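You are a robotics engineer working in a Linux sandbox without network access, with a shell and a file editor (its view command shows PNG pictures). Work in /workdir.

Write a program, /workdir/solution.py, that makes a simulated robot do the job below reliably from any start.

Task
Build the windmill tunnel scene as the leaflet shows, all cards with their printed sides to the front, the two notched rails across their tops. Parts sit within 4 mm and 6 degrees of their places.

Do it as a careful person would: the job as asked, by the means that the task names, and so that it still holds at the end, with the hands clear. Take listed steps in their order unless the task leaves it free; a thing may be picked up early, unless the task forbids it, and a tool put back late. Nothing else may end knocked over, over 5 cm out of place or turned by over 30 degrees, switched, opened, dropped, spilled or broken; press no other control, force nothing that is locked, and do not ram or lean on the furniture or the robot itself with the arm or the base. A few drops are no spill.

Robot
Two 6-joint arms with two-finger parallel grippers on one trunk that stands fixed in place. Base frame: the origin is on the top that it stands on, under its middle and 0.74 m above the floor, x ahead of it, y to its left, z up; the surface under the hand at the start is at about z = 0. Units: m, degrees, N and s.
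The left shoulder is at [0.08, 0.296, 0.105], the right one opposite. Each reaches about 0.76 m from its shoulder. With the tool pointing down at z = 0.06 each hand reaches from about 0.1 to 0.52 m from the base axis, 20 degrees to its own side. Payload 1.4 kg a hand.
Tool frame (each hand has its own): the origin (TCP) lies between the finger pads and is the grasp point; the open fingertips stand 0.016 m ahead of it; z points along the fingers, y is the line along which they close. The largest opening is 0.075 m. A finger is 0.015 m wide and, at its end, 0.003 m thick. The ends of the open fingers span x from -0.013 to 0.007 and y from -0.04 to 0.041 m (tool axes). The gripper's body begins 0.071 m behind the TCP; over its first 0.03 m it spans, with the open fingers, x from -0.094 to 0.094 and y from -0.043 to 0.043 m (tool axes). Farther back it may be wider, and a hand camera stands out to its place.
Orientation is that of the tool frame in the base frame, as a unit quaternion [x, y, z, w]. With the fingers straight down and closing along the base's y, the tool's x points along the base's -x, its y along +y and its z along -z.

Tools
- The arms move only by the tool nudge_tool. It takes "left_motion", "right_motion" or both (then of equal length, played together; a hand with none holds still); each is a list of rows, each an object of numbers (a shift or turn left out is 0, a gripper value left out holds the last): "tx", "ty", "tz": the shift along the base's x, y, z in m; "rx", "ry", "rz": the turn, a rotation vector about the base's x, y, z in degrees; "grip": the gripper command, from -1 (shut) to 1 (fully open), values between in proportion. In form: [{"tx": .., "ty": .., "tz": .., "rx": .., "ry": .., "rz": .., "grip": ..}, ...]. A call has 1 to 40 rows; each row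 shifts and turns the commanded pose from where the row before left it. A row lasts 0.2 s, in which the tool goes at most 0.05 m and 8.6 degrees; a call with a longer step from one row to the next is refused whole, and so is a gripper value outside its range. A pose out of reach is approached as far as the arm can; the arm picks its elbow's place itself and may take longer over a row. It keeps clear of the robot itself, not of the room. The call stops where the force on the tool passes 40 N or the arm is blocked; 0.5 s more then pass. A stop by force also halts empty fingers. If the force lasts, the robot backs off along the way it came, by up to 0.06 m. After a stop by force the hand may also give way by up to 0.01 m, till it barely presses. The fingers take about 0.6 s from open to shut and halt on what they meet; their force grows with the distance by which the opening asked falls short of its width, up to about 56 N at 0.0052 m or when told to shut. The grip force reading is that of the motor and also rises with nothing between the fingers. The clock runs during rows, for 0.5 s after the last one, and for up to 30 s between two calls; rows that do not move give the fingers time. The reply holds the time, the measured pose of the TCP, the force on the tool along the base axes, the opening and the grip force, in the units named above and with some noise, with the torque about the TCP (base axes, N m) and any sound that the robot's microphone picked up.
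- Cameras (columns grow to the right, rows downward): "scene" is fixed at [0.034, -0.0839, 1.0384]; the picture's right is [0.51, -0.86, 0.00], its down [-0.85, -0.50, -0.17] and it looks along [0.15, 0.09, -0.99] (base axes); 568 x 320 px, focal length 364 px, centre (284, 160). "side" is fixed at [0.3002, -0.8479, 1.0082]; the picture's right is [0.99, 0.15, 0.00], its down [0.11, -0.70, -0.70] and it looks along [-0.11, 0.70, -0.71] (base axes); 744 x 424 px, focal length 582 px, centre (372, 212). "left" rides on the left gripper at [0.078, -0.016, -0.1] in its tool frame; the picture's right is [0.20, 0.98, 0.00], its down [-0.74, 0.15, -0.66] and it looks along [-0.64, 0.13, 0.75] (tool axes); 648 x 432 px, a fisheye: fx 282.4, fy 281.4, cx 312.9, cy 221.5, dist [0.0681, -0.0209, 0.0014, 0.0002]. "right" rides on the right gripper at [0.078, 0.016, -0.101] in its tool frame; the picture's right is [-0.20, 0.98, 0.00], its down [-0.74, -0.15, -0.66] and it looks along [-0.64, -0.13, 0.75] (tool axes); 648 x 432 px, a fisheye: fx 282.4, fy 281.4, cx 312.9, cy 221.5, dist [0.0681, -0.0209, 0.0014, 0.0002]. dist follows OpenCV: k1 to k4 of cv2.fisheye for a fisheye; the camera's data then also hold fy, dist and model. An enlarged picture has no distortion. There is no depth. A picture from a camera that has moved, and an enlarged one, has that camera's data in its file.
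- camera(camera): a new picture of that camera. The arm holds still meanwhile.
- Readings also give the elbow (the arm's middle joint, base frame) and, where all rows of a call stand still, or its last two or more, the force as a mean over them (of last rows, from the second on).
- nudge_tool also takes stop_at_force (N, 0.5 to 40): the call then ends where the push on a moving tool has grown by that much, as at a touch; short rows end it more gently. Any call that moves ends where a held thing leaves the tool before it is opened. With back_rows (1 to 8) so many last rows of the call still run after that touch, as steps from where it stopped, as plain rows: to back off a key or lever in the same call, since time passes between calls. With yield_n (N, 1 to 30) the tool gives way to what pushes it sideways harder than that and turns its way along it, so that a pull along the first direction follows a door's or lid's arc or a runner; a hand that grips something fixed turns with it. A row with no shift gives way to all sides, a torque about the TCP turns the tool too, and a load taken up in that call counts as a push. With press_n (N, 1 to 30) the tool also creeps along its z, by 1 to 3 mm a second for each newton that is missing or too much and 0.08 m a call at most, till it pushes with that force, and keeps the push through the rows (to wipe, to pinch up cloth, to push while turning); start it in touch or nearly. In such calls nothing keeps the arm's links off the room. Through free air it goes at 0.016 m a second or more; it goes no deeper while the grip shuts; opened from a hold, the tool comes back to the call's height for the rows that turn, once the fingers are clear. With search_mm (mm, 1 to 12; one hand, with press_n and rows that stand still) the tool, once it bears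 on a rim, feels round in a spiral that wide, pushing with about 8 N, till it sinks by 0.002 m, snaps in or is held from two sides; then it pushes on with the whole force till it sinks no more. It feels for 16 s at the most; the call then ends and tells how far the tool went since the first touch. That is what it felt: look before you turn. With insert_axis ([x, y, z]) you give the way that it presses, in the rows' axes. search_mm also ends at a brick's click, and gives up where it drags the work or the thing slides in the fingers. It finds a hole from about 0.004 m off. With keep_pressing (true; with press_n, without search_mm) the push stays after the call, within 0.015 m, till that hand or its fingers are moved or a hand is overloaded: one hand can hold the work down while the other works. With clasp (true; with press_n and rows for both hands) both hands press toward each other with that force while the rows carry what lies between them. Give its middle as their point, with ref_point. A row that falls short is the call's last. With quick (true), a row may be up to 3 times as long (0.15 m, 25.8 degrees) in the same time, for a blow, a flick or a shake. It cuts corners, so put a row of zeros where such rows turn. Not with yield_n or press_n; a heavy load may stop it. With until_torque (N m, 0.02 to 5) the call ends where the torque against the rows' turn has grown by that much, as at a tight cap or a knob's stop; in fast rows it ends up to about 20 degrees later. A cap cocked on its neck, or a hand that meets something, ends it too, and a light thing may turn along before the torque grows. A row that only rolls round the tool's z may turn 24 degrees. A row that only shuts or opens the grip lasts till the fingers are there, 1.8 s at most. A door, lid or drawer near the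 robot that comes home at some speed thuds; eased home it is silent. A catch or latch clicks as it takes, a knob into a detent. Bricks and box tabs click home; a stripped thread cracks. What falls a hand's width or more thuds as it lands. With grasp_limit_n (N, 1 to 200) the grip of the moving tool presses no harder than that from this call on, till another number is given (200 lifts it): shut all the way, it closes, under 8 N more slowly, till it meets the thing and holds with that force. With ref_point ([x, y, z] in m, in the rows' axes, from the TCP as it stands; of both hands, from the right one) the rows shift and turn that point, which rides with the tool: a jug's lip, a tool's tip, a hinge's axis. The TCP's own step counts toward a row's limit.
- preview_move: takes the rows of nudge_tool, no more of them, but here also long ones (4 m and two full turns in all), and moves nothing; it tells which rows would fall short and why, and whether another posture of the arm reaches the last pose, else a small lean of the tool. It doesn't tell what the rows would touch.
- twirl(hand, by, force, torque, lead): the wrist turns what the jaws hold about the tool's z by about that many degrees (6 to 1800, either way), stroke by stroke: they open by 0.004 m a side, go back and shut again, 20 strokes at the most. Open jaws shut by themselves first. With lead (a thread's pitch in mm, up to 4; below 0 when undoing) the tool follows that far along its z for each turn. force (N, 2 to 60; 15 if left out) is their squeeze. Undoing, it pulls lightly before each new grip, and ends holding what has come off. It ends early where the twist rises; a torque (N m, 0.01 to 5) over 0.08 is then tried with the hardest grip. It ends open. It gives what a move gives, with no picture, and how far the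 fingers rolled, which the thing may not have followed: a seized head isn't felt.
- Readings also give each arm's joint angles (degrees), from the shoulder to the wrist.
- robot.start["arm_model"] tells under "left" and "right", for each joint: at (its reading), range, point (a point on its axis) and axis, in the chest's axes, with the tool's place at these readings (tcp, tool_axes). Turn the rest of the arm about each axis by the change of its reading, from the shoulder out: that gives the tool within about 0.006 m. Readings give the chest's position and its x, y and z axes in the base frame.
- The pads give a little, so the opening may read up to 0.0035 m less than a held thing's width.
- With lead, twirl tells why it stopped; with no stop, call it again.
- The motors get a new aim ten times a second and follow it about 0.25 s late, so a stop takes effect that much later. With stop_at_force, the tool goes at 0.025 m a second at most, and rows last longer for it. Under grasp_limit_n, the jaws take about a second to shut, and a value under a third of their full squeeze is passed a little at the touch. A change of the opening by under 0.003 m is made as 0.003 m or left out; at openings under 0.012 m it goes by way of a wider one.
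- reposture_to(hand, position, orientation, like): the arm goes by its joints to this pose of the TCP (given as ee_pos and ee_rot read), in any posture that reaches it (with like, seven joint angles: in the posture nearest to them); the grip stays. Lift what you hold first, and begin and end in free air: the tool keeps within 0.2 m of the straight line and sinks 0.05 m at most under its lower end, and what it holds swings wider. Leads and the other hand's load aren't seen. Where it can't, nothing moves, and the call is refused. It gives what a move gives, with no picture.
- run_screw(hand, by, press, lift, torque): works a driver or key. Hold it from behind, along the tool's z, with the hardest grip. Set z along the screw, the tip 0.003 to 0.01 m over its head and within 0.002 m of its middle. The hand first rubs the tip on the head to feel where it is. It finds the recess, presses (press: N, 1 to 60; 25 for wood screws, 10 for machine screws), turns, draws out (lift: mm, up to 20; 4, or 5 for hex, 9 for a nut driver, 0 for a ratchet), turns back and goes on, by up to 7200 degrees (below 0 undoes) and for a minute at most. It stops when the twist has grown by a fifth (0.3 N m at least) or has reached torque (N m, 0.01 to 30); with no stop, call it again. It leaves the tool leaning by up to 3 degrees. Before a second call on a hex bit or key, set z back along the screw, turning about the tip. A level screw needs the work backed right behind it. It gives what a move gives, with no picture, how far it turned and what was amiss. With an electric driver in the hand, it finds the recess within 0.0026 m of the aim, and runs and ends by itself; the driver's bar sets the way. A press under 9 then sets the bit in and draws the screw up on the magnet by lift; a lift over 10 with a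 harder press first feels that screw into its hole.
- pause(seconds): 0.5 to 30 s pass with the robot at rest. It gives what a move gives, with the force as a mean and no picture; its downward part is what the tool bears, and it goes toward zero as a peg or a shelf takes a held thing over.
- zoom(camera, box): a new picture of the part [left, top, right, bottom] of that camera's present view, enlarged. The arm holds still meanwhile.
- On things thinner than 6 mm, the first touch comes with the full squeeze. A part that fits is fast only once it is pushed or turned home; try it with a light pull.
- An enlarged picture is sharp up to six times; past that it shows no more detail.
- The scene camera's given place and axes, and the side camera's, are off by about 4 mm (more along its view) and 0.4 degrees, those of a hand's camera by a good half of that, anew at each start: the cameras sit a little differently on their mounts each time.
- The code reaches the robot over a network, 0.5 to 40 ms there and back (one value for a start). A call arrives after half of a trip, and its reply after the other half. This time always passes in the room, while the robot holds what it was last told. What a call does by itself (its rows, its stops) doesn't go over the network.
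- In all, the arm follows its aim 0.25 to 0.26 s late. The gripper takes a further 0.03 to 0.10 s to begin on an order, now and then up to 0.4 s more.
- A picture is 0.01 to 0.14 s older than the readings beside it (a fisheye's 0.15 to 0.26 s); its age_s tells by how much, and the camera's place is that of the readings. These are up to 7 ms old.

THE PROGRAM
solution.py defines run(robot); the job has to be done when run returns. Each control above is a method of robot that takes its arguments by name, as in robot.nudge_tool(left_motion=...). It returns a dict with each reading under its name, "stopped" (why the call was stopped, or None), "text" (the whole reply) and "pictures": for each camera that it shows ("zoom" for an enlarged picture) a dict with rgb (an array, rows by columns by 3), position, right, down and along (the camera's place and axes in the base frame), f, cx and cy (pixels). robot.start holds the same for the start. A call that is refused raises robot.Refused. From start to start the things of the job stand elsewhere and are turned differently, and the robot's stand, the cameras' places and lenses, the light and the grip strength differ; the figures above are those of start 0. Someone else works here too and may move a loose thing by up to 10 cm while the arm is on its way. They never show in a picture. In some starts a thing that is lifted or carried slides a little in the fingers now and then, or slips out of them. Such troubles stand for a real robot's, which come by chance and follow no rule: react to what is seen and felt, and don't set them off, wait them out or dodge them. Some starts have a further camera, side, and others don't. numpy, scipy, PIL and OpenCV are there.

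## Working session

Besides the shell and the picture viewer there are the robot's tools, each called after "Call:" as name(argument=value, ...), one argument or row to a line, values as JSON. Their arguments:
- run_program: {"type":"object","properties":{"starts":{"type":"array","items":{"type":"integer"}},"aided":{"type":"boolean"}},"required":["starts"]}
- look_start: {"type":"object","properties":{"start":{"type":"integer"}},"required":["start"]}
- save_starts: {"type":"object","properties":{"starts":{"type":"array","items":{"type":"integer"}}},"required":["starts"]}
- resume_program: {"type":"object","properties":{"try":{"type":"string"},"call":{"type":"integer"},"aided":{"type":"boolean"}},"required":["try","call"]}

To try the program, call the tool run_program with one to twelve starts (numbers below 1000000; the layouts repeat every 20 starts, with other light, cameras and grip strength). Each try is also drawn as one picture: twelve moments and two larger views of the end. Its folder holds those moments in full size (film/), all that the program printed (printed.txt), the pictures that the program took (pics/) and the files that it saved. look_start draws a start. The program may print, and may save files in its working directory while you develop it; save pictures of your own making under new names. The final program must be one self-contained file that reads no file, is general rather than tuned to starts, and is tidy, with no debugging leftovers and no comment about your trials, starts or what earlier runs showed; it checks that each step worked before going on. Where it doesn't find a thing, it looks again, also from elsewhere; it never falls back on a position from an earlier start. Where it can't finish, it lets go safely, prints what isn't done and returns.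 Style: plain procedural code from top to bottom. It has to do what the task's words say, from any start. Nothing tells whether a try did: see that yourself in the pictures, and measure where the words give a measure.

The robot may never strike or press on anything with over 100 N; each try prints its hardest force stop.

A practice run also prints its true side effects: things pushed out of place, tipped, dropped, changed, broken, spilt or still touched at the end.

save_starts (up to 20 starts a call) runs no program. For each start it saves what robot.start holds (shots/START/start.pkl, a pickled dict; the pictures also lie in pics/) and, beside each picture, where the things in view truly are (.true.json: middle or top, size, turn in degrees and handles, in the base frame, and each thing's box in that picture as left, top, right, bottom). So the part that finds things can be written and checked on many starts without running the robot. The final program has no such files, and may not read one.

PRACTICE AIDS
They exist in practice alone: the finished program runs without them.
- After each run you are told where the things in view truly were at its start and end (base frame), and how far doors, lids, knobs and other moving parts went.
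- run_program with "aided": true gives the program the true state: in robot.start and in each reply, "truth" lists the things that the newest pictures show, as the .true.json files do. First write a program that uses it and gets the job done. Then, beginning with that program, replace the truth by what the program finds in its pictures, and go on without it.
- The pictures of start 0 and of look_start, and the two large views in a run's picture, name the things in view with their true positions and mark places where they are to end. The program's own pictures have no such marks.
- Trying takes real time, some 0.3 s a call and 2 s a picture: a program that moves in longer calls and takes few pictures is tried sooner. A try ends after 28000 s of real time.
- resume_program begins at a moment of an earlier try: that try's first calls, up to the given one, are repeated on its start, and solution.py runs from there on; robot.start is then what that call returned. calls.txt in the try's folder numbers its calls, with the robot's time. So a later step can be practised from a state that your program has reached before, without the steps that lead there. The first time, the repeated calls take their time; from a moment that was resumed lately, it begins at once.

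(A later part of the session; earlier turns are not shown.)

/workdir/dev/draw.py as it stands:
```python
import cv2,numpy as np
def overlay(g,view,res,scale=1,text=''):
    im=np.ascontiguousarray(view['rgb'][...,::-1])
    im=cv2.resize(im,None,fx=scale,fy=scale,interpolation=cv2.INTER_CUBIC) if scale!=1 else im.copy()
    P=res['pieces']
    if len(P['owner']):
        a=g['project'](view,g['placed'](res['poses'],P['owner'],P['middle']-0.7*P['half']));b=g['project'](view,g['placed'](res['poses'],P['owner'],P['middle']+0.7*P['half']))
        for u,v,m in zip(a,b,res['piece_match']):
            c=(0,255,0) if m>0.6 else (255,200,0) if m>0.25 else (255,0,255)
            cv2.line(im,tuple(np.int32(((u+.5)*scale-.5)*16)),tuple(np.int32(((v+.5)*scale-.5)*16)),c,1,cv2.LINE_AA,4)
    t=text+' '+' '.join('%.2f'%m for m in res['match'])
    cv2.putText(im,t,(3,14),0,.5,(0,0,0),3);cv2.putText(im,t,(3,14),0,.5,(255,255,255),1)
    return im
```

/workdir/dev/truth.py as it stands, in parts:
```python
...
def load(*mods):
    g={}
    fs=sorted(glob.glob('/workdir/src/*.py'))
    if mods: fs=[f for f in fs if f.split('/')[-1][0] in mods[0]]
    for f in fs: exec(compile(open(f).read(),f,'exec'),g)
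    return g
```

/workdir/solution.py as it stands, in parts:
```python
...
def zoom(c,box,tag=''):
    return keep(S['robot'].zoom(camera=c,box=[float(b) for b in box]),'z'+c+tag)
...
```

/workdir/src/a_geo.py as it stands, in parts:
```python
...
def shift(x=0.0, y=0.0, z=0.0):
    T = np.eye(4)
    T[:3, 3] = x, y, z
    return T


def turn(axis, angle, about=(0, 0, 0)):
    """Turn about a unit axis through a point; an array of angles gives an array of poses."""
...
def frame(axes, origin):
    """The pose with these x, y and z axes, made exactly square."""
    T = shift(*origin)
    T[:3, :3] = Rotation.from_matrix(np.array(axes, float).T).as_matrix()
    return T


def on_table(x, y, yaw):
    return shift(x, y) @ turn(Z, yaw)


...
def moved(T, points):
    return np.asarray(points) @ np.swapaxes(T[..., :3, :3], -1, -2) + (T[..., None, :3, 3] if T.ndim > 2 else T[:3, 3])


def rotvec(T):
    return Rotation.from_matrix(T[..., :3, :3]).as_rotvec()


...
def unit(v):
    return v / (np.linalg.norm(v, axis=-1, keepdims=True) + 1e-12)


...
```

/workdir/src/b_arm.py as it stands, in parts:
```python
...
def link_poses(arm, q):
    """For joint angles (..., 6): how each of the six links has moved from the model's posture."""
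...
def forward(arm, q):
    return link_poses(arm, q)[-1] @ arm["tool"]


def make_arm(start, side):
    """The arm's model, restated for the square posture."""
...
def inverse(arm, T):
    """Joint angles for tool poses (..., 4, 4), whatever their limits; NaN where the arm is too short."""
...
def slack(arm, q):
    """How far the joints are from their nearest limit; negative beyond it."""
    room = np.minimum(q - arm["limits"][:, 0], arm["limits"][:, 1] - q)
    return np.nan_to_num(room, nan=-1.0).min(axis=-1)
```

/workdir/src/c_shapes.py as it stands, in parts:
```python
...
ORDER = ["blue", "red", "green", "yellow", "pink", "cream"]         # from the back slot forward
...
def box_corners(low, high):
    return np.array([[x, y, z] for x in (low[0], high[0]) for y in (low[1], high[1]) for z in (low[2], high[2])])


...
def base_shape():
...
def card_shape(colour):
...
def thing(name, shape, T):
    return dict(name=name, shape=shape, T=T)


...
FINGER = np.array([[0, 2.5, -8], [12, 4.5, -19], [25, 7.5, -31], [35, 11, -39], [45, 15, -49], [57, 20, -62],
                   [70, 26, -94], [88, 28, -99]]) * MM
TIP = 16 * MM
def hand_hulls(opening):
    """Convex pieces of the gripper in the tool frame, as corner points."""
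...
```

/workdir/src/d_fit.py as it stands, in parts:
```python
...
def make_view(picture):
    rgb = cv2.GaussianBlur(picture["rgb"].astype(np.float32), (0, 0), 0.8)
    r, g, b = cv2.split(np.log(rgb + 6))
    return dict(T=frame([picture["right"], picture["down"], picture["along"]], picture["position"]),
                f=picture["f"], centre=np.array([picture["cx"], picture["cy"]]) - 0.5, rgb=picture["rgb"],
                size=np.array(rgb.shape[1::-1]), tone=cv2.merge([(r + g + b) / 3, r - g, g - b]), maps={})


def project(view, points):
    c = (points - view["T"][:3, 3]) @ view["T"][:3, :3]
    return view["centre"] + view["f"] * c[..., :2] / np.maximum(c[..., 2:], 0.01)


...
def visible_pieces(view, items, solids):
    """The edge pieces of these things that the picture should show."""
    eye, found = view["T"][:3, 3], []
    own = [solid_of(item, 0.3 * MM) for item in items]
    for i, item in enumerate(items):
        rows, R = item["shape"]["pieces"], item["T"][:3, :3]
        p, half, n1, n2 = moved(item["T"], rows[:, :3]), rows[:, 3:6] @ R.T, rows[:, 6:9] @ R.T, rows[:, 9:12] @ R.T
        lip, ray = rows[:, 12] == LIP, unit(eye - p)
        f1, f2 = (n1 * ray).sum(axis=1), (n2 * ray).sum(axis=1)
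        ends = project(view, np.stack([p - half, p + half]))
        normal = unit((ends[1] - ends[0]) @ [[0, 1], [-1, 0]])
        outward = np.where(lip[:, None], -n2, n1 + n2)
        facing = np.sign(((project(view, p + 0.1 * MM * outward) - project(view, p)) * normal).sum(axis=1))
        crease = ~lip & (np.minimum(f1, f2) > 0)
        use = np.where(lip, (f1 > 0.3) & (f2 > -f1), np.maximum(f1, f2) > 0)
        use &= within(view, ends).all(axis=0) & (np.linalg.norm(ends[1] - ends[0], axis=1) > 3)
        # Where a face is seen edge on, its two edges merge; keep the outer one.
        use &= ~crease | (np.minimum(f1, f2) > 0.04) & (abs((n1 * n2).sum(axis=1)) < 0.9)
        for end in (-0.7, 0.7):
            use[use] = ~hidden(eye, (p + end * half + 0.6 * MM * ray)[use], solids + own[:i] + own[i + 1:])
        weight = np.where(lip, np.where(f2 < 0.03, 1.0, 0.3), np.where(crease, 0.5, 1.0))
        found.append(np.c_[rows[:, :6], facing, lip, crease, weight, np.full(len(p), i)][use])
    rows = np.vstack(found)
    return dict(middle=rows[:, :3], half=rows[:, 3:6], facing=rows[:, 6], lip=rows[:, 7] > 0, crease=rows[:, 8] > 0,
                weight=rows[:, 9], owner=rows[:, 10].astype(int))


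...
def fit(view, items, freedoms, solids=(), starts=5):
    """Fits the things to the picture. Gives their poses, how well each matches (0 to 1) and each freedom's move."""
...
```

View /workdir/dev/m.png

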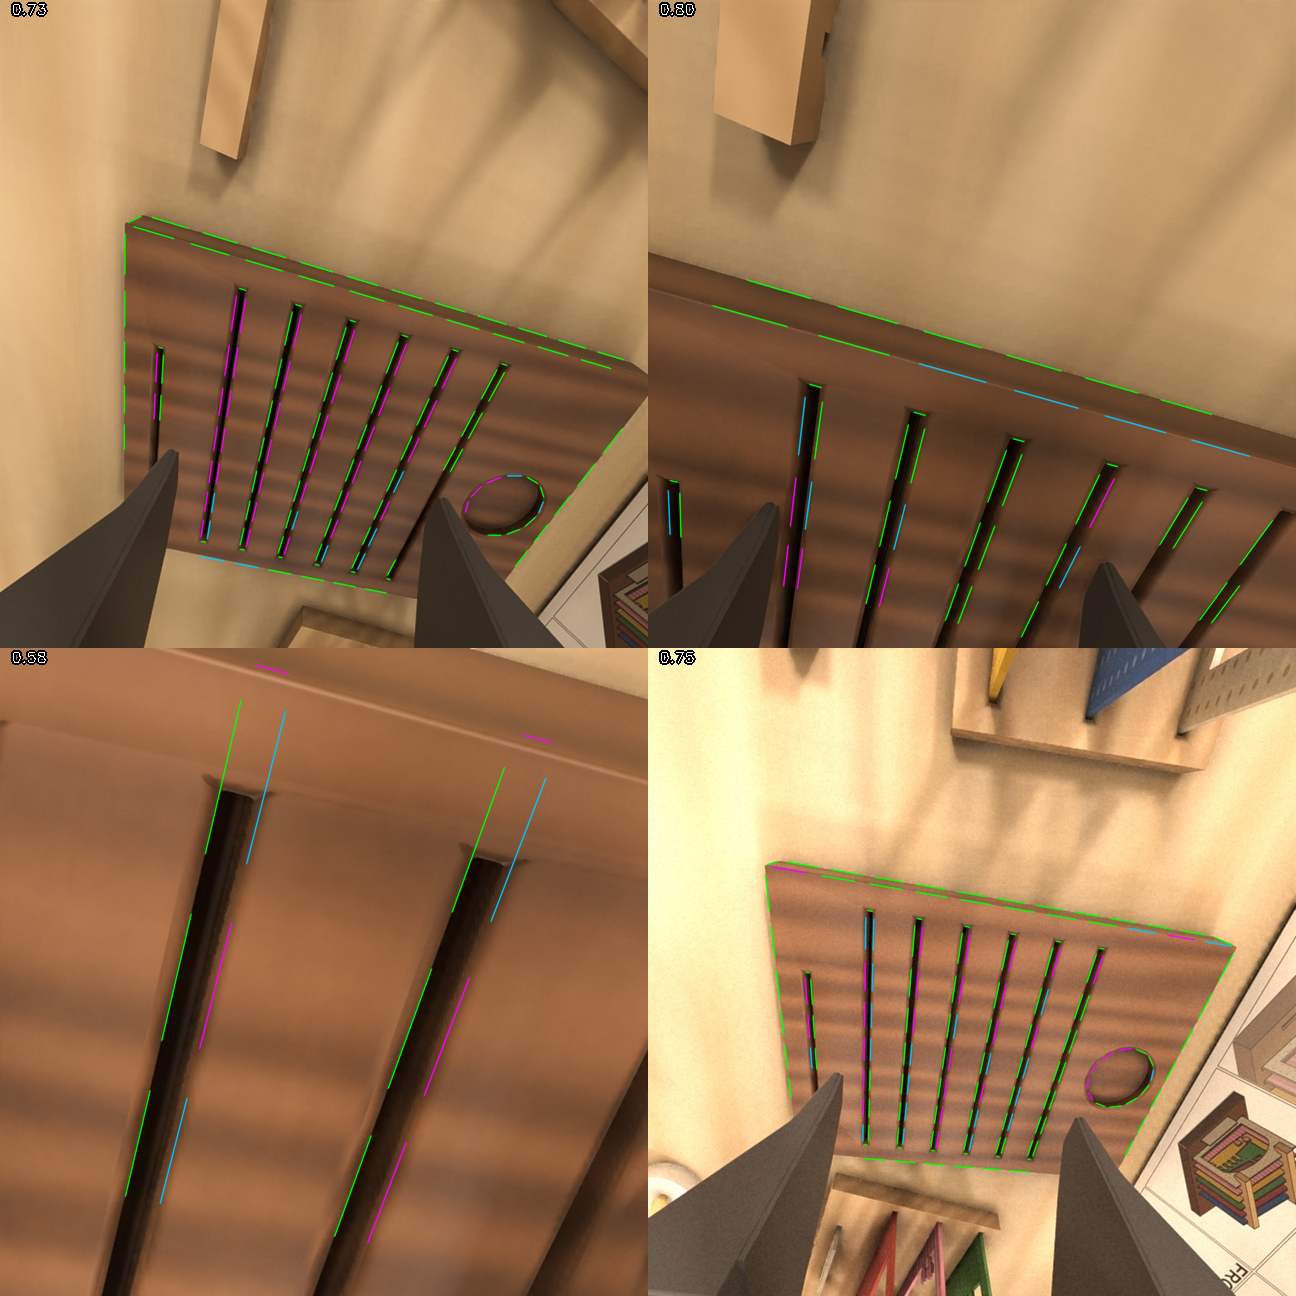

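```bash
cd /workdir
python3 - <<'E'
s=open('src/d_fit.py').read()
s=s.replace("(f1 > 0.3) & (f2 > -f1)","(f1 > 0.3) & (f2 > -f1) & (f2 < 0.02)")
s=s.replace("weight = np.where(lip, np.where(f2 < 0.03, 1.0, 0.3), np.where(crease, 0.5, 1.0))","weight = np.where(crease, 0.5, 1.0)")
open('src/d_fit.py','w').write(s)
E
cat > src/e_move.py <<'E'

# ---------------------------------------------------------------- readings and moves

FULL = 75 * MM
STICTION = np.array([0.35, 0.75, 0.5, 0.25, 0.45, 0.3]) * DEG       # how far a joint stays behind its command


class Trouble(Exception):
    """A step did not work out."""


def jacobian(arm, q, point):
    """How a point that rides with the tool, and the tool's turn, change with each joint: 6 x 6."""
    links = link_poses(arm, q)
    axes = np.array([T[:3, :3] @ a for T, a in zip(links, arm["axis"])])
    pivots = np.array([moved(T, p) for T, p in zip(links, arm["point"])])
    return np.vstack([np.cross(axes, point - pivots).T, axes.T])


def take_readings(cell, reply):
    """The joint angles are coarsely rounded; the tool's place, which is read more finely, sharpens them."""
    cell["reply"] = reply
    for side, arm in cell["arms"].items():
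        q = np.radians(reply[side + "_joint angles"])[JOINTS]
        place = forward(arm, q)[:3, 3]
        J = jacobian(arm, q, place)[:3]
        arm["read"] = q + J.T @ np.linalg.solve(J @ J.T + 0.2 ** 2 * np.eye(3), reply[side + "_ee_pos"] - place)
        arm["opening"] = reply[side + "_gripper_width"]


def tool_of(arm):
    """Where the tool is believed to be."""
    return forward(arm, arm["read"] + arm["error"])


def joints_for(arm, T):
    """The readings at which the tool would be at T."""
    return inverse(arm, T) - arm["error"]


def play(cell, arm, path, opening=None, pace=1.0):
    """Commands the joints through these angles, in as many rows as the pace needs."""
    rows, q, T = [], arm["command"], forward(arm, arm["command"])
    for goal in np.clip(path, arm["limits"][:, 0] + 0.2 * DEG, arm["limits"][:, 1] - 0.2 * DEG):
        probe = forward(arm, np.linspace(q, goal, 9))
        need = max(np.linalg.norm(np.diff(probe[:, :3, 3], axis=0), axis=1).max() / 0.032,
                   np.linalg.norm(rotvec(inv(probe[:-1]) @ probe[1:]), axis=1).max() / (7 * DEG),
                   abs(goal - q).max() / 8 / (8 * DEG))
        for U in forward(arm, np.linspace(q, goal, max(1, int(np.ceil(8 * need / pace))) + 1)[1:]):
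            step = np.r_[U[:3, 3] - T[:3, 3], rotvec(U @ inv(T)) / DEG]
            rows.append(dict(zip(("tx", "ty", "tz", "rx", "ry", "rz"), step.tolist())))
            T = U
        q = goal
    if opening is not None:
        rows[0]["grip"] = float(np.clip(2 * opening / FULL - 1, -1, 1))
    arm["command"] = q
    for i in range(0, len(rows), 40):
        reply = cell["robot"].nudge_tool(**{arm["side"] + "_motion": rows[i:i + 40]})
        take_readings(cell, reply)
        if reply["stopped"] or "out of reach" in reply["text"]:
            note("cut short:", reply["stopped"], [l for l in reply["text"].split("\n") if "reach" in l])
            arm["command"] = arm["read"].copy()
            return False
    return True


def set_grip(cell, arm, opening):
    for _ in range(3):
        play(cell, arm, [arm["command"]] * 3, opening)
        if opening == 0 or abs(arm["opening"] - opening) < 4 * MM:
            break


def glide(cell, arm, path, pace=0.3):
    """Follows a short path of readings closely: each joint's command runs ahead by its stiction."""
    path = np.vstack([arm["read"], path])
    steps = np.diff(path, axis=0)
    lead = arm["stiction"] * np.clip(steps * len(steps) / (0.15 * DEG), -1, 1)
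    return play(cell, arm, np.vstack([path[0] + 0.7 * lead[0], path[1:] + lead]), pace=pace)


def settle(cell, arm, goal, point=(0, 0, 0), within_reach=0.7 * MM, rounds=5):
    """Brings the readings to the goal, judged at a point of the tool. Gives the distance that remains."""
    for i in range(rounds + 1):
        now, wanted = forward(arm, arm["read"]), forward(arm, goal)
        miss = np.linalg.norm(moved(now, point) - moved(wanted, point)) + 0.03 * np.linalg.norm(rotvec(inv(now) @ wanted))
        if miss < within_reach or i == rounds:
            return miss
        left = goal - arm["read"]
        play(cell, arm, [goal + arm["stiction"] * np.sign(left) * (abs(left) > 0.06 * DEG)], pace=0.3)


# ---------------------------------------------------------------- clearance and paths

def lattice(low, high, step):
    axes = [np.linspace(a, b, int(np.ceil((b - a) / step)) + 1) for a, b in zip(low, high)]
    grid = np.stack(np.meshgrid(*axes, indexing="ij"), axis=-1).reshape(-1, 3)
    return grid[((grid == low) | (grid == high)).any(axis=1)]


def hand_balls(arm, opening):
    """Balls (x, y, z, radius) that cover the hand, in the tool frame."""
    balls = [(x, s * (opening / 2 + thick), TIP - d, 0) for d, thick, far in FINGER for s in (-1, 1)
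             for x in np.linspace(far, 7 * MM, 2 + int((7 * MM - far) / 0.016))]
    balls += [(*p, 0.006) for p in lattice((-0.094, -0.041, -0.091), (0.001, 0.041, -0.079), 0.021)]
    balls += [(-0.044, 0, z, 0.036) for z in (-0.115, -0.14, -0.17, -0.2)] + [(-0.087, 0, -0.11, 0.02)]
    eye = arm["eye"][:3, 3]
    balls += [(*(eye + (0.008, 0, -0.009)), 0.021)] + [(x, eye[1], -0.117, 0.009) for x in np.arange(0, 0.07, 0.016)]
    return np.array(balls)


def limb_balls(arm, q, links):
    """Balls along the upper arm (link 1) and the forearm (link 2)."""
    poses, balls = link_poses(arm, q), []
    for i in links:
        line = np.linspace(arm["point"][i], arm["point"][i + 1], 7)
        balls.append(np.concatenate([moved(poses[i], line), np.full(q.shape[:-1] + (7, 1), 0.045)], axis=-1))
    return np.concatenate(balls, axis=-2)


def box_distance(T, low, high, points):
    d = abs((points - T[:3, 3]) @ T[:3, :3] - (low + high) / 2) - (high - low) / 2
    return np.sqrt((np.maximum(d, 0) ** 2).sum(axis=-1)) + np.minimum(d.max(axis=-1), 0)


def obstacles(cell, arm, skip=()):
    """Boxes (pose, low corner, high corner) to keep away from: the room, the things and the other hand."""
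    boxes = list(cell["room"])
    held = arm["held"]["name"] if arm["held"] else None
    boxes += [(t["T"], t["shape"]["low"], t["shape"]["high"]) for name, t in cell["things"].items()
              if name not in skip and name != held]
    other = cell["arms"][OTHER[arm["side"]]]
    T = tool_of(other)
    boxes += [(T, c.min(axis=0), c.max(axis=0)) for c in hand_hulls(other["opening"])]
    boxes += [(T, np.array([-0.095, -0.04, -0.28]), np.array([-0.005, 0.04, -0.09])),
              (T, other["eye"][:3, 3] - (0.09, 0.018, 0.028), other["eye"][:3, 3] + (0.028, 0.018, 0.012))]
    poses = link_poses(other, other["read"] + other["error"])
    return boxes + [(poses[i], other["point"][i] - 0.045, other["point"][i + 1] + 0.045) for i in (1, 2)]


def clearance(cell, arm, q, opening, load=None, skip=(), floor=0.0):
    """For each row of readings q, the least gap of arm and load (its points in the tool frame) to anything."""
    q = np.atleast_2d(np.nan_to_num(q)) + arm["error"]
    T, balls = forward(arm, q), hand_balls(arm, opening)
    if load is not None:
        balls = np.vstack([balls, np.c_[load, np.zeros(len(load))]])
    hand, fore = moved(T, balls[:, :3]), limb_balls(arm, q, [2])
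    points, radius = np.concatenate([hand, fore[..., :3]], axis=1), np.r_[balls[:, 3], fore[0, :, 3]]
    gap = np.minimum((points[..., 2] - radius).min(axis=1) - floor, 0.06)
    for pose, low, high in obstacles(cell, arm, skip):
        near = (box_distance(pose, low, high, points[:, ::9]) - radius[::9]).min(axis=1) < gap + 0.08
        if near.any():
            gap[near] = np.minimum(gap[near], (box_distance(pose, low, high, points[near]) - radius).min(axis=1))
    own = np.concatenate([limb_balls(arm, q, [1])[:, :5], np.tile([*arm["point"][0][:2], 0.04, 0.05], (len(q), 1, 1))], axis=1)
    apart = np.linalg.norm(hand[:, ::2, None] - own[:, None, :, :3], axis=-1) - own[:, None, :, 3] - balls[::2, 3, None]
    return np.minimum(gap, apart.min(axis=(1, 2)))


def load_of(arm):
    """Points over the held thing, in the tool frame."""
    if not arm["held"]:
        return None
    shape = arm["held"]["shape"]
    return moved(arm["in_hand"], lattice(shape["low"], shape["high"], 0.017))


def leaning(arm, T, pivot, margin=3 * DEG):
    """Readings for pose T, leaned outward about the pivot as little as the joints need; or None."""
    out = unit((T[:3, 3] - arm["point"][0]) * (1, 1, 0))
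    q = joints_for(arm, turn(np.cross(out, Z), np.arange(0, 70, 1.5) * DEG, pivot) @ T)
    good = slack(arm, q) > margin
    return q[good.argmax()] if good.any() else None


def ways_up(cell, arm, q, opening, load, margin):
    """Short free paths from q, mostly upward; each is a list of readings."""
    T = forward(arm, q + arm["error"])
    low = moved(T, np.vstack([[0, 0, TIP]] + ([] if load is None else [load.mean(axis=0)])))[-1]
    if load is not None:
        low[2] = moved(T, load)[:, 2].min()
    inward, across = unit((arm["point"][0] - low) * (1, 1, 0)), unit(T[:3, 1] * (1, 1, 0))
    back = unit(-T[:3, 2] * (1, 1, 0))
    ways, here = [[q]], clearance(cell, arm, q, opening, load)[0]
    for drift in (0 * Z, 0.25 * across, -0.25 * across, 0.7 * inward, across, -across, back, 3 * back):
        way = [q]
        for s in np.arange(1, 11) * 0.02:
            d = unit(Z + drift) * s
            step = leaning(arm, shift(*d) @ T, low + d, min(3 * DEG, slack(arm, q)))
            if step is None or abs(step - way[-1]).max() > 25 * DEG:
                break
            way.append(step)
        if len(way) > 1:
            half = np.array([(np.add(a, b) / 2, b) for a, b in zip(way, way[1:])]).reshape(-1, 6)
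            gaps = clearance(cell, arm, half, opening, load).reshape(-1, 2).min(axis=1)
            free = np.r_[gaps > min(margin, here - 1.5 * MM), False].argmin()
            ways += [way[:n + 1] for n in range(1, free + 1) if n % 2 or n == free]
    return ways


def find_path(cell, arm, start, goal, opening, load=None, margin=14 * MM):
    """Readings from start to goal: up, across in a straight line of the joints, and down; or None."""
    cost = lambda a, b: np.linalg.norm((a - b) * (1, 1, 1, 0.5, 0.4, 0.2))
    length = lambda way: sum(cost(a, b) for a, b in zip(way, way[1:]))

    def free(a, b, gap):
        n = 2 + int(cost(a, b) / (1.6 * DEG))
        line = np.linspace(a, b, n)
        return all(clearance(cell, arm, part, opening, load).min() > gap for part in (line[n // 2:][::7], line[::4], line))

    if free(start, goal, margin):
        return [goal]
    ups, downs = [ways_up(cell, arm, q, opening, load, 0.7 * margin) for q in (start, goal)]
    for gap in (margin, 0.6 * margin):
        ends = [[w for w, c in zip(ways, clearance(cell, arm, [w[-1] for w in ways], opening, load)) if c > gap]
                for ways in (ups, downs)]
        pairs = sorted(((u, d) for u in ends[0] for d in ends[1]),
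                       key=lambda p: 0.5 * (length(p[0]) + length(p[1])) + cost(p[0][-1], p[1][-1]))
        for u, d in pairs[:60] + pairs[60::9]:
            if free(u[-1], d[-1], gap):
                return u[1:] + [u[-1]] + d[::-1]
        for u, d in pairs[::max(1, len(pairs) // 12)]:
            for azimuth in (u[-1][0], (u[-1][0] + d[-1][0]) / 2, d[-1][0]):
                via = np.r_[azimuth, RAISED[1:5], (u[-1][5] + d[-1][5]) / 2]
                if free(u[-1], via, gap) and free(via, d[-1], gap):
                    return u[1:] + [u[-1], via] + d[::-1]
    return None


def travel(cell, arm, goal, opening=None):
    """Goes to these readings along a free path."""
    for _ in range(3):
        wide = arm["opening"] if opening is None else max(opening, arm["opening"])
        path = find_path(cell, arm, arm["read"], goal, wide, load_of(arm))
        if path is None:
            raise Trouble("no free path for the %s arm" % arm["side"])
        if play(cell, arm, path + [goal], opening, 0.7 if arm["held"] else 1.0):
            return
    raise Trouble("the %s arm is blocked" % arm["side"])


OTHER = dict(left="right", right="left")
RAISED = np.array([0, -15, 85, 70, 90, 0]) * DEG                    # hand high, drawn in, pointing ahead and down
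PARKED = RAISED + np.array([-65, 0, 0, 0, 0, 0]) * DEG              # the same, swung out to the arm's own side


def note(*words):
    print(*words)


def make_cell(robot):
    start = robot.start
    cell = dict(robot=robot, things={}, arms={side: make_arm(start, side) for side in OTHER},
                room=[(np.eye(4), np.array([-0.2, -0.05, 0]), np.array([0.05, 0.05, 0.8]))])
    for side, arm in cell["arms"].items():
        picture = start["pictures"][side]
        eye = frame([picture["right"], picture["down"], picture["along"]], picture["position"])
        arm.update(eye=inv(forward(arm, arm["command"])) @ eye, lens=picture, error=np.zeros(6), held=None,
                   stiction=STICTION.copy())
    take_readings(cell, start)
    return cell


# ---------------------------------------------------------------- taking pictures

def hand_picture(cell, arm, points):
    """An enlarged hand camera picture round these points, placed where the camera is believed to be."""
    lens = arm["lens"]
    c = moved(inv(tool_of(arm) @ arm["eye"]), points)
    flat = np.clip(c[:, :2] / np.maximum(c[:, 2:], 0.02), -0.95, 0.95)
    middle, half = (flat.min(axis=0) + flat.max(axis=0)) / 2, np.maximum(np.ptp(flat, axis=0) / 2, 0.22)
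    radius = np.linalg.norm(corners := np.array([middle - half, middle + half]), axis=1, keepdims=True) + 1e-9
    angle = np.arctan(radius)
    bent = angle * (1 + sum(k * angle ** (2 * i + 2) for i, k in enumerate(lens["dist"])))
    uv = np.clip(corners / radius * bent * (lens["f"], lens["fy"]) + (lens["cx"], lens["cy"]), 0, lens["rgb"].shape[1::-1])
    reply = cell["robot"].zoom(camera=arm["side"], box=uv.ravel().round(1).tolist())
    view = make_view(reply["pictures"]["zoom"])
    view["T"] = tool_of(arm) @ arm["eye"]
    log(cell, "hand", reply, side=arm["side"], box=uv)
    return view


def fixed_picture(cell, camera, points):
    """An enlarged picture of a fixed camera round these points, or None if it doesn't look there."""
    whole = cell["views"][camera]
    uv = np.clip(project(whole, np.asarray(points)), 0, whole["size"])
    low, high = uv.min(axis=0), uv.max(axis=0)
    if (high - low).min() < 12:
        return None
    reply = cell["robot"].zoom(camera=camera, box=np.r_[low, high].round(1).tolist())
    log(cell, camera, reply)
    return make_view(reply["pictures"]["zoom"])

E
cat > dev/debug.py <<'E'

# DEBUG
import pickle, time
LOGN = [0]
def log(cell, tag, reply, **more):
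    LOGN[0] += 1
    arms = {s: {k: v for k, v in a.items() if k not in ("lens", "held")} | dict(held=a["held"] and a["held"]["name"]) for s, a in cell["arms"].items()}
    pic = dict(reply["pictures"]["zoom"]) if "zoom" in reply["pictures"] else dict(list(reply["pictures"].values())[0])
    del pic["rgb"]
    pickle.dump(dict(tag=tag, pic=pic, truth=reply.get("truth"), arms=arms, things={n: t["T"] for n, t in cell["things"].items()}, **more), open("log%03d.pkl" % LOGN[0], "wb"))
def truth_pose(t):
    yaw = (t["yaw"] + 90) * DEG
    return on_table(*t["centre"][:2], yaw) @ shift(z=t["foot_top_z"][0])
E
cat > dev/collect.py <<'E'

def run(robot):
    np.set_printoptions(precision=1, suppress=True, linewidth=200)
    cell = make_cell(robot)
    cell["views"] = {c: make_view(p) for c, p in robot.start["pictures"].items() if c in ("scene", "side")}
    for t in robot.start["truth"]["things"] if isinstance(robot.start["truth"], dict) else robot.start["truth"]:
        if t["name"] == "slotted base": cell["things"]["base"] = thing("base", base_shape(), truth_pose(t))
        c = t["name"].split()[0]
        if c in ORDER: cell["things"][c] = thing(c, card_shape(c), truth_pose(t))
    for arm in cell["arms"].values():
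        T = tool_of(arm)
        up = [leaning(arm, shift(z=s) @ T, moved(T, TIP * Z) + s * Z) for s in (0.02, 0.04, 0.06)]
        play(cell, arm, up + [np.r_[up[-1][0], RAISED[1:]], PARKED], 0)
    r = robot.camera(camera="scene"); log(cell, "whole", r)
    for cam in cell["views"]:
        fixed_picture(cell, cam, box_corners((0.08, -0.27, 0), (0.52, 0.44, 0.0)))
    for y in (-0.12, 0.1, 0.3):
        fixed_picture(cell, "scene", box_corners((0.28, y - 0.1, 0), (0.48, y + 0.1, 0.12)))
    fixed_picture(cell, "scene", box_corners((0.1, 0.12, 0), (0.34, 0.4, 0.0)))
    cell["room"].append((shift(0.5, 0, 0) @ turn(Y, 25 * DEG), np.array([0, -1, 0]), np.array([0.2, 1, 0.35])))
    B = cell["things"]["base"]["T"]
    rng = np.random.default_rng(int(abs(B[0, 3]) * 1e6))
    for arm in cell["arms"].values():
        n = 0
        while n < 7:
            yaw = rng.choice([-90, -90, 0, 90, 90]) * DEG + rng.normal() * 0.2
            tilt = rng.uniform(-50, 50) * DEG
            T = shift(*(B[:3, 3] + rng.uniform(-1, 1, 3) * (0.08, 0.08, 0.04) + 0.15 * Z)) @ turn(Z, yaw) @ turn(Y, np.pi + tilt)
            q = joints_for(arm, T)
            c = moved(inv(T @ arm["eye"]), B[:3, 3])
            if slack(arm, q) < 3 * DEG or not (-0.55 < c[1] / c[2] < -0.1 and abs(c[0] / c[2]) < 0.35) or clearance(cell, arm, q, 0)[0] < 0.025: continue
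            n += 1
            t0 = time.time()
            travel(cell, arm, q)
            a = time.time() - t0
            for k in range(2 if n < 3 else 1):
                if k: play(cell, arm, [q + 1.5 * DEG * np.sign(arm["read"] - q) * -1])
                m = settle(cell, arm, q, rounds=4)
                print(arm["side"], "miss %.1f" % (m * 1000), "t %.1f" % a, (arm["read"] - q) / DEG * 10)
                hand_picture(cell, arm, moved(B, box_corners((-0.13, -0.1, 0.02), (0.13, 0.1, 0.02))))
        travel(cell, arm, PARKED)
E
cat src/[a-e]_*.py dev/debug.py dev/collect.py > solution.py
```

```text
(no output)
```

Call:
run_program(
  starts=[0,17],
  aided=true,
)

```text
start 0: the program ran to its end; ended at 123 s after 114 calls; force stops 0; side effects: none; picture: runs/008_start0/film.png
truly, at the start (base frame, m): slotted base middle [0.353, 0.106, 0.012], turned -89.0 degrees; cream arch card middle [0.392, 0.311, 0.063], turned -67.0 degrees; pink tulip card middle [0.32, -0.136, 0.063], turned -56.0 degrees; yellow fence card middle [0.325, 0.284, 0.063], turned -67.0 degrees; green tree card middle [0.35, -0.116, 0.063], turned -56.0 degrees; red windmill card middle [0.291, -0.157, 0.063], turned -56.0 degrees; blue sky card middle [0.358, 0.298, 0.063], turned -67.0 degrees; white title card middle [0.26, -0.178, 0.023], turned -56.0 degrees; battery tea light middle [0.077, 0.074, 0.018], turned -74.0 degrees; notched top rail middle [0.161, 0.311, 0.012], turned 22.0 degrees; notched top rail middle [0.222, 0.279, 0.012], turned 1.0 degrees; card rack middle [0.36, 0.298, 0.01], turned -67.0 degrees; spacing stick middle [0.31, -0.29, 0.007], turned 0.0 degrees; spacing stick middle [0.31, -0.345, 0.007], turned 0.0 degrees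; letter t block middle [0.39, -0.417, 0.012], turned -90.0 degrees; letter d block middle [0.315, -0.417, 0.012], turned -90.0 degrees
truly, at the end (base frame, m): slotted base middle [0.353, 0.106, 0.012], turned -89.0 degrees; cream arch card middle [0.393, 0.311, 0.063], turned -68.0 degrees; pink tulip card middle [0.32, -0.136, 0.063], turned -56.0 degrees; yellow fence card middle [0.326, 0.284, 0.063], turned -68.0 degrees; green tree card middle [0.35, -0.116, 0.063], turned -56.0 degrees; red windmill card middle [0.291, -0.157, 0.063], turned -56.0 degrees; blue sky card middle [0.357, 0.296, 0.063], turned -68.0 degrees; white title card middle [0.26, -0.178, 0.023], turned -56.0 degrees; battery tea light middle [0.077, 0.074, 0.018], turned -74.0 degrees; notched top rail middle [0.161, 0.311, 0.012], turned 22.0 degrees; notched top rail middle [0.222, 0.279, 0.012], turned 1.0 degrees; thumb nut middle [0.177, -0.48, 0.006], turned 90.0 degrees; red clamp bar middle [0.188, -0.63, 0.005], turned -90.0 degrees; letter e block middle [0.24, -0.485, 0.012], turned -90.0 degrees; brad tin middle [0.255, 0.655, 0.008], turned -80.0 degrees; letter n block middle [0.24, -0.417, 0.012], turned -90.0 degrees
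left miss 1.7 t 1.0 [-1.1  0.2 -0.5  3.8 -2.1 -0.1]
left miss 0.6 t 1.0 [ 0.2  0.6  0.3 -1.   0.8 -0.1]
left miss 1.6 t 0.4 [ 1.8  0.1  2.4 -0.6  2.2 -0.1]
left miss 1.8 t 0.4 [-2.3  2.2 -0.7  0.1 -0.8  0.9]
left miss 0.4 t 0.3 [ 1.4 -0.3  0.4 -0.7  3.5  1.2]
left miss 2.5 t 0.6 [-2.2  2.9  1.9 -0.9 -2.9 -0.4]
left miss 2.3 t 0.5 [-3.7  0.3  1.2  0.3  0.  -1.6]
left miss 3.1 t 0.3 [-1.5  0.2  5.6 -1.6 -0.1 -1.1]
left miss 1.5 t 1.1 [-0.3  0.3  3.  -1.4 -0.5 -0.8]
right miss 1.7 t 1.2 [-1.6  0.4  0.8  0.5  0.4 -0. ]
right miss 1.3 t 1.2 [-0.4  0.7  1.   0.5 -0.7  0. ]
right miss 1.7 t 0.4 [ 1.2 -0.2  1.5  1.1  0.1  0.3]
right miss 0.5 t 0.4 [-0.6  0.6  0.1 -0.2 -1.  -0.7]
right miss 1.6 t 1.0 [-1.3  2.1 -2.8  0.6  0.3  2. ]
right miss 1.6 t 0.8 [ 1.2  1.3 -0.4  1.1 -0.4  1. ]
right miss 1.7 t 0.3 [ 1.3  2.1 -1.4  1.6 -1.1 -2. ]
right miss 2.0 t 0.4 [ 1.4  0.8  2.3 -1.6  0.8  0.4]
right miss 4.1 t 0.3 [-0.3 -2.1 -4.7  1.4 -0.9 -1.6]

start 17: the program ran to its end; ended at 128 s after 116 calls; force stops 0; side effects: none; picture: runs/008_start17/film.png
truly, at the start (base frame, m): slotted base middle [0.405, 0.097, 0.012], turned 94.0 degrees; cream arch card middle [0.492, 0.288, 0.063], turned -97.0 degrees; pink tulip card middle [0.384, -0.095, 0.063], turned -61.0 degrees; yellow fence card middle [0.42, 0.296, 0.063], turned -97.0 degrees; green tree card middle [0.415, -0.078, 0.063], turned -61.0 degrees; red windmill card middle [0.353, -0.113, 0.063], turned -61.0 degrees; blue sky card middle [0.456, 0.292, 0.063], turned -97.0 degrees; white title card middle [0.32, -0.131, 0.023], turned -61.0 degrees; battery tea light middle [0.171, 0.101, 0.018], turned 24.0 degrees; notched top rail middle [0.239, 0.213, 0.012], turned -20.0 degrees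; notched top rail middle [0.352, 0.287, 0.012], turned -18.0 degrees; spacing stick middle [0.36, -0.29, 0.007], turned 0.0 degrees; spacing stick middle [0.36, -0.345, 0.007], turned 0.0 degrees; card rack middle [0.458, 0.292, 0.01], turned -97.0 degrees; letter d block middle [0.365, -0.417, 0.012], turned -90.0 degrees; letter t block middle [0.44, -0.417, 0.012], turned -90.0 degrees
truly, at the end (base frame, m): slotted base middle [0.405, 0.097, 0.012], turned 94.0 degrees; cream arch card middle [0.492, 0.288, 0.063], turned -97.0 degrees; pink tulip card middle [0.384, -0.095, 0.063], turned -61.0 degrees; yellow fence card middle [0.42, 0.296, 0.063], turned -97.0 degrees; green tree card middle [0.415, -0.078, 0.063], turned -61.0 degrees; red windmill card middle [0.353, -0.113, 0.063], turned -61.0 degrees; blue sky card middle [0.456, 0.292, 0.063], turned -97.0 degrees; white title card middle [0.32, -0.131, 0.023], turned -61.0 degrees; battery tea light middle [0.171, 0.101, 0.018], turned 24.0 degrees; notched top rail middle [0.239, 0.213, 0.012], turned -20.0 degrees; notched top rail middle [0.352, 0.287, 0.012], turned -18.0 degrees; red clamp bar middle [0.238, -0.63, 0.005], turned -90.0 degrees; letter e block middle [0.29, -0.485, 0.012], turned -90.0 degrees; brad tin middle [0.305, 0.655, 0.008], turned -80.0 degrees; letter n block middle [0.29, -0.417, 0.012], turned -90.0 degrees; leaf block middle [0.365, -0.485, 0.012], turned -90.0 degrees
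left miss 1.7 t 1.0 [-0.5  0.9 -2.6 -0.5  1.3  0.1]
left miss 2.6 t 1.0 [ 1.3  1.2  1.7  1.6 -1.6  0.1]
left miss 1.0 t 1.1 [ 1.8  0.8 -0.5 -0.5  1.1 -0.5]
left miss 2.4 t 1.1 [-2.1  3.5  0.2  2.3 -2.   0.5]
left miss 2.8 t 1.1 [-1.4  1.6  0.9  2.4  2.7 -3.4]
left miss 1.1 t 0.3 [-1.1  3.1 -3.4  1.6 -2.8  0.5]
left miss 1.9 t 1.3 [ 2.1  0.5 -2.   2.9 -0.4  0.5]
left miss 3.1 t 0.3 [-0.4  1.  -5.3  0.  -1.9  1.6]
left miss 2.1 t 0.4 [-0.2 -0.4 -3.3  2.  -1.1  1.2]
right miss 1.9 t 1.5 [-2.4 -0.5  2.4 -3.1 -2.4  0.8]
right miss 1.9 t 1.5 [ 2.   0.4 -0.5  2.1  0.5 -0.2]
right miss 1.8 t 0.7 [ 1.3 -2.5  3.7 -2.8 -2.2 -2.7]
right miss 1.6 t 0.7 [-0.9  5.4 -7.1  5.6  0.5  0.4]
right miss 2.0 t 0.2 [ 1.7 -0.7  3.4 -2.3 -1.   0.2]
right miss 1.6 t 0.2 [-1.6 -0.1  1.8 -2.2  0.4 -1.1]
right miss 1.7 t 0.6 [ 1.   0.8  0.8  0.5 -0.6 -0.6]
right miss 0.3 t 0.4 [ 0.1  3.5 -6.1  4.7  0.3  2.1]
right miss 2.7 t 0.6 [ 0.6 -1.3  7.3 -4.5  0.4  2.7]
```

```bash
cd /workdir; ls; ls src dev runs; wc -l src/*.py
```

```text
dev
pics
runs
shots
solution.py
src
start0
dev:
a.png
b.png
c.png
collect.py
debug.py
draw.py
feas.py
kin.py
lay.py
lay.txt
left.png
lib0.py
lib1.py
m.png
m1.png
mont.py
right.png
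scenes0.png
scenes1.png
t1.py
truth.py
vis.py

runs:
002_start1
003_start1
004_start1
005_start2
006_start2
007_start2
008_start0
008_start17

src:
a_geo.py
b_arm.py
c_shapes.py
d_fit.py
e_move.py
   75 src/a_geo.py
   62 src/b_arm.py
  127 src/c_shapes.py
  243 src/d_fit.py
  292 src/e_move.py
  799 total
```

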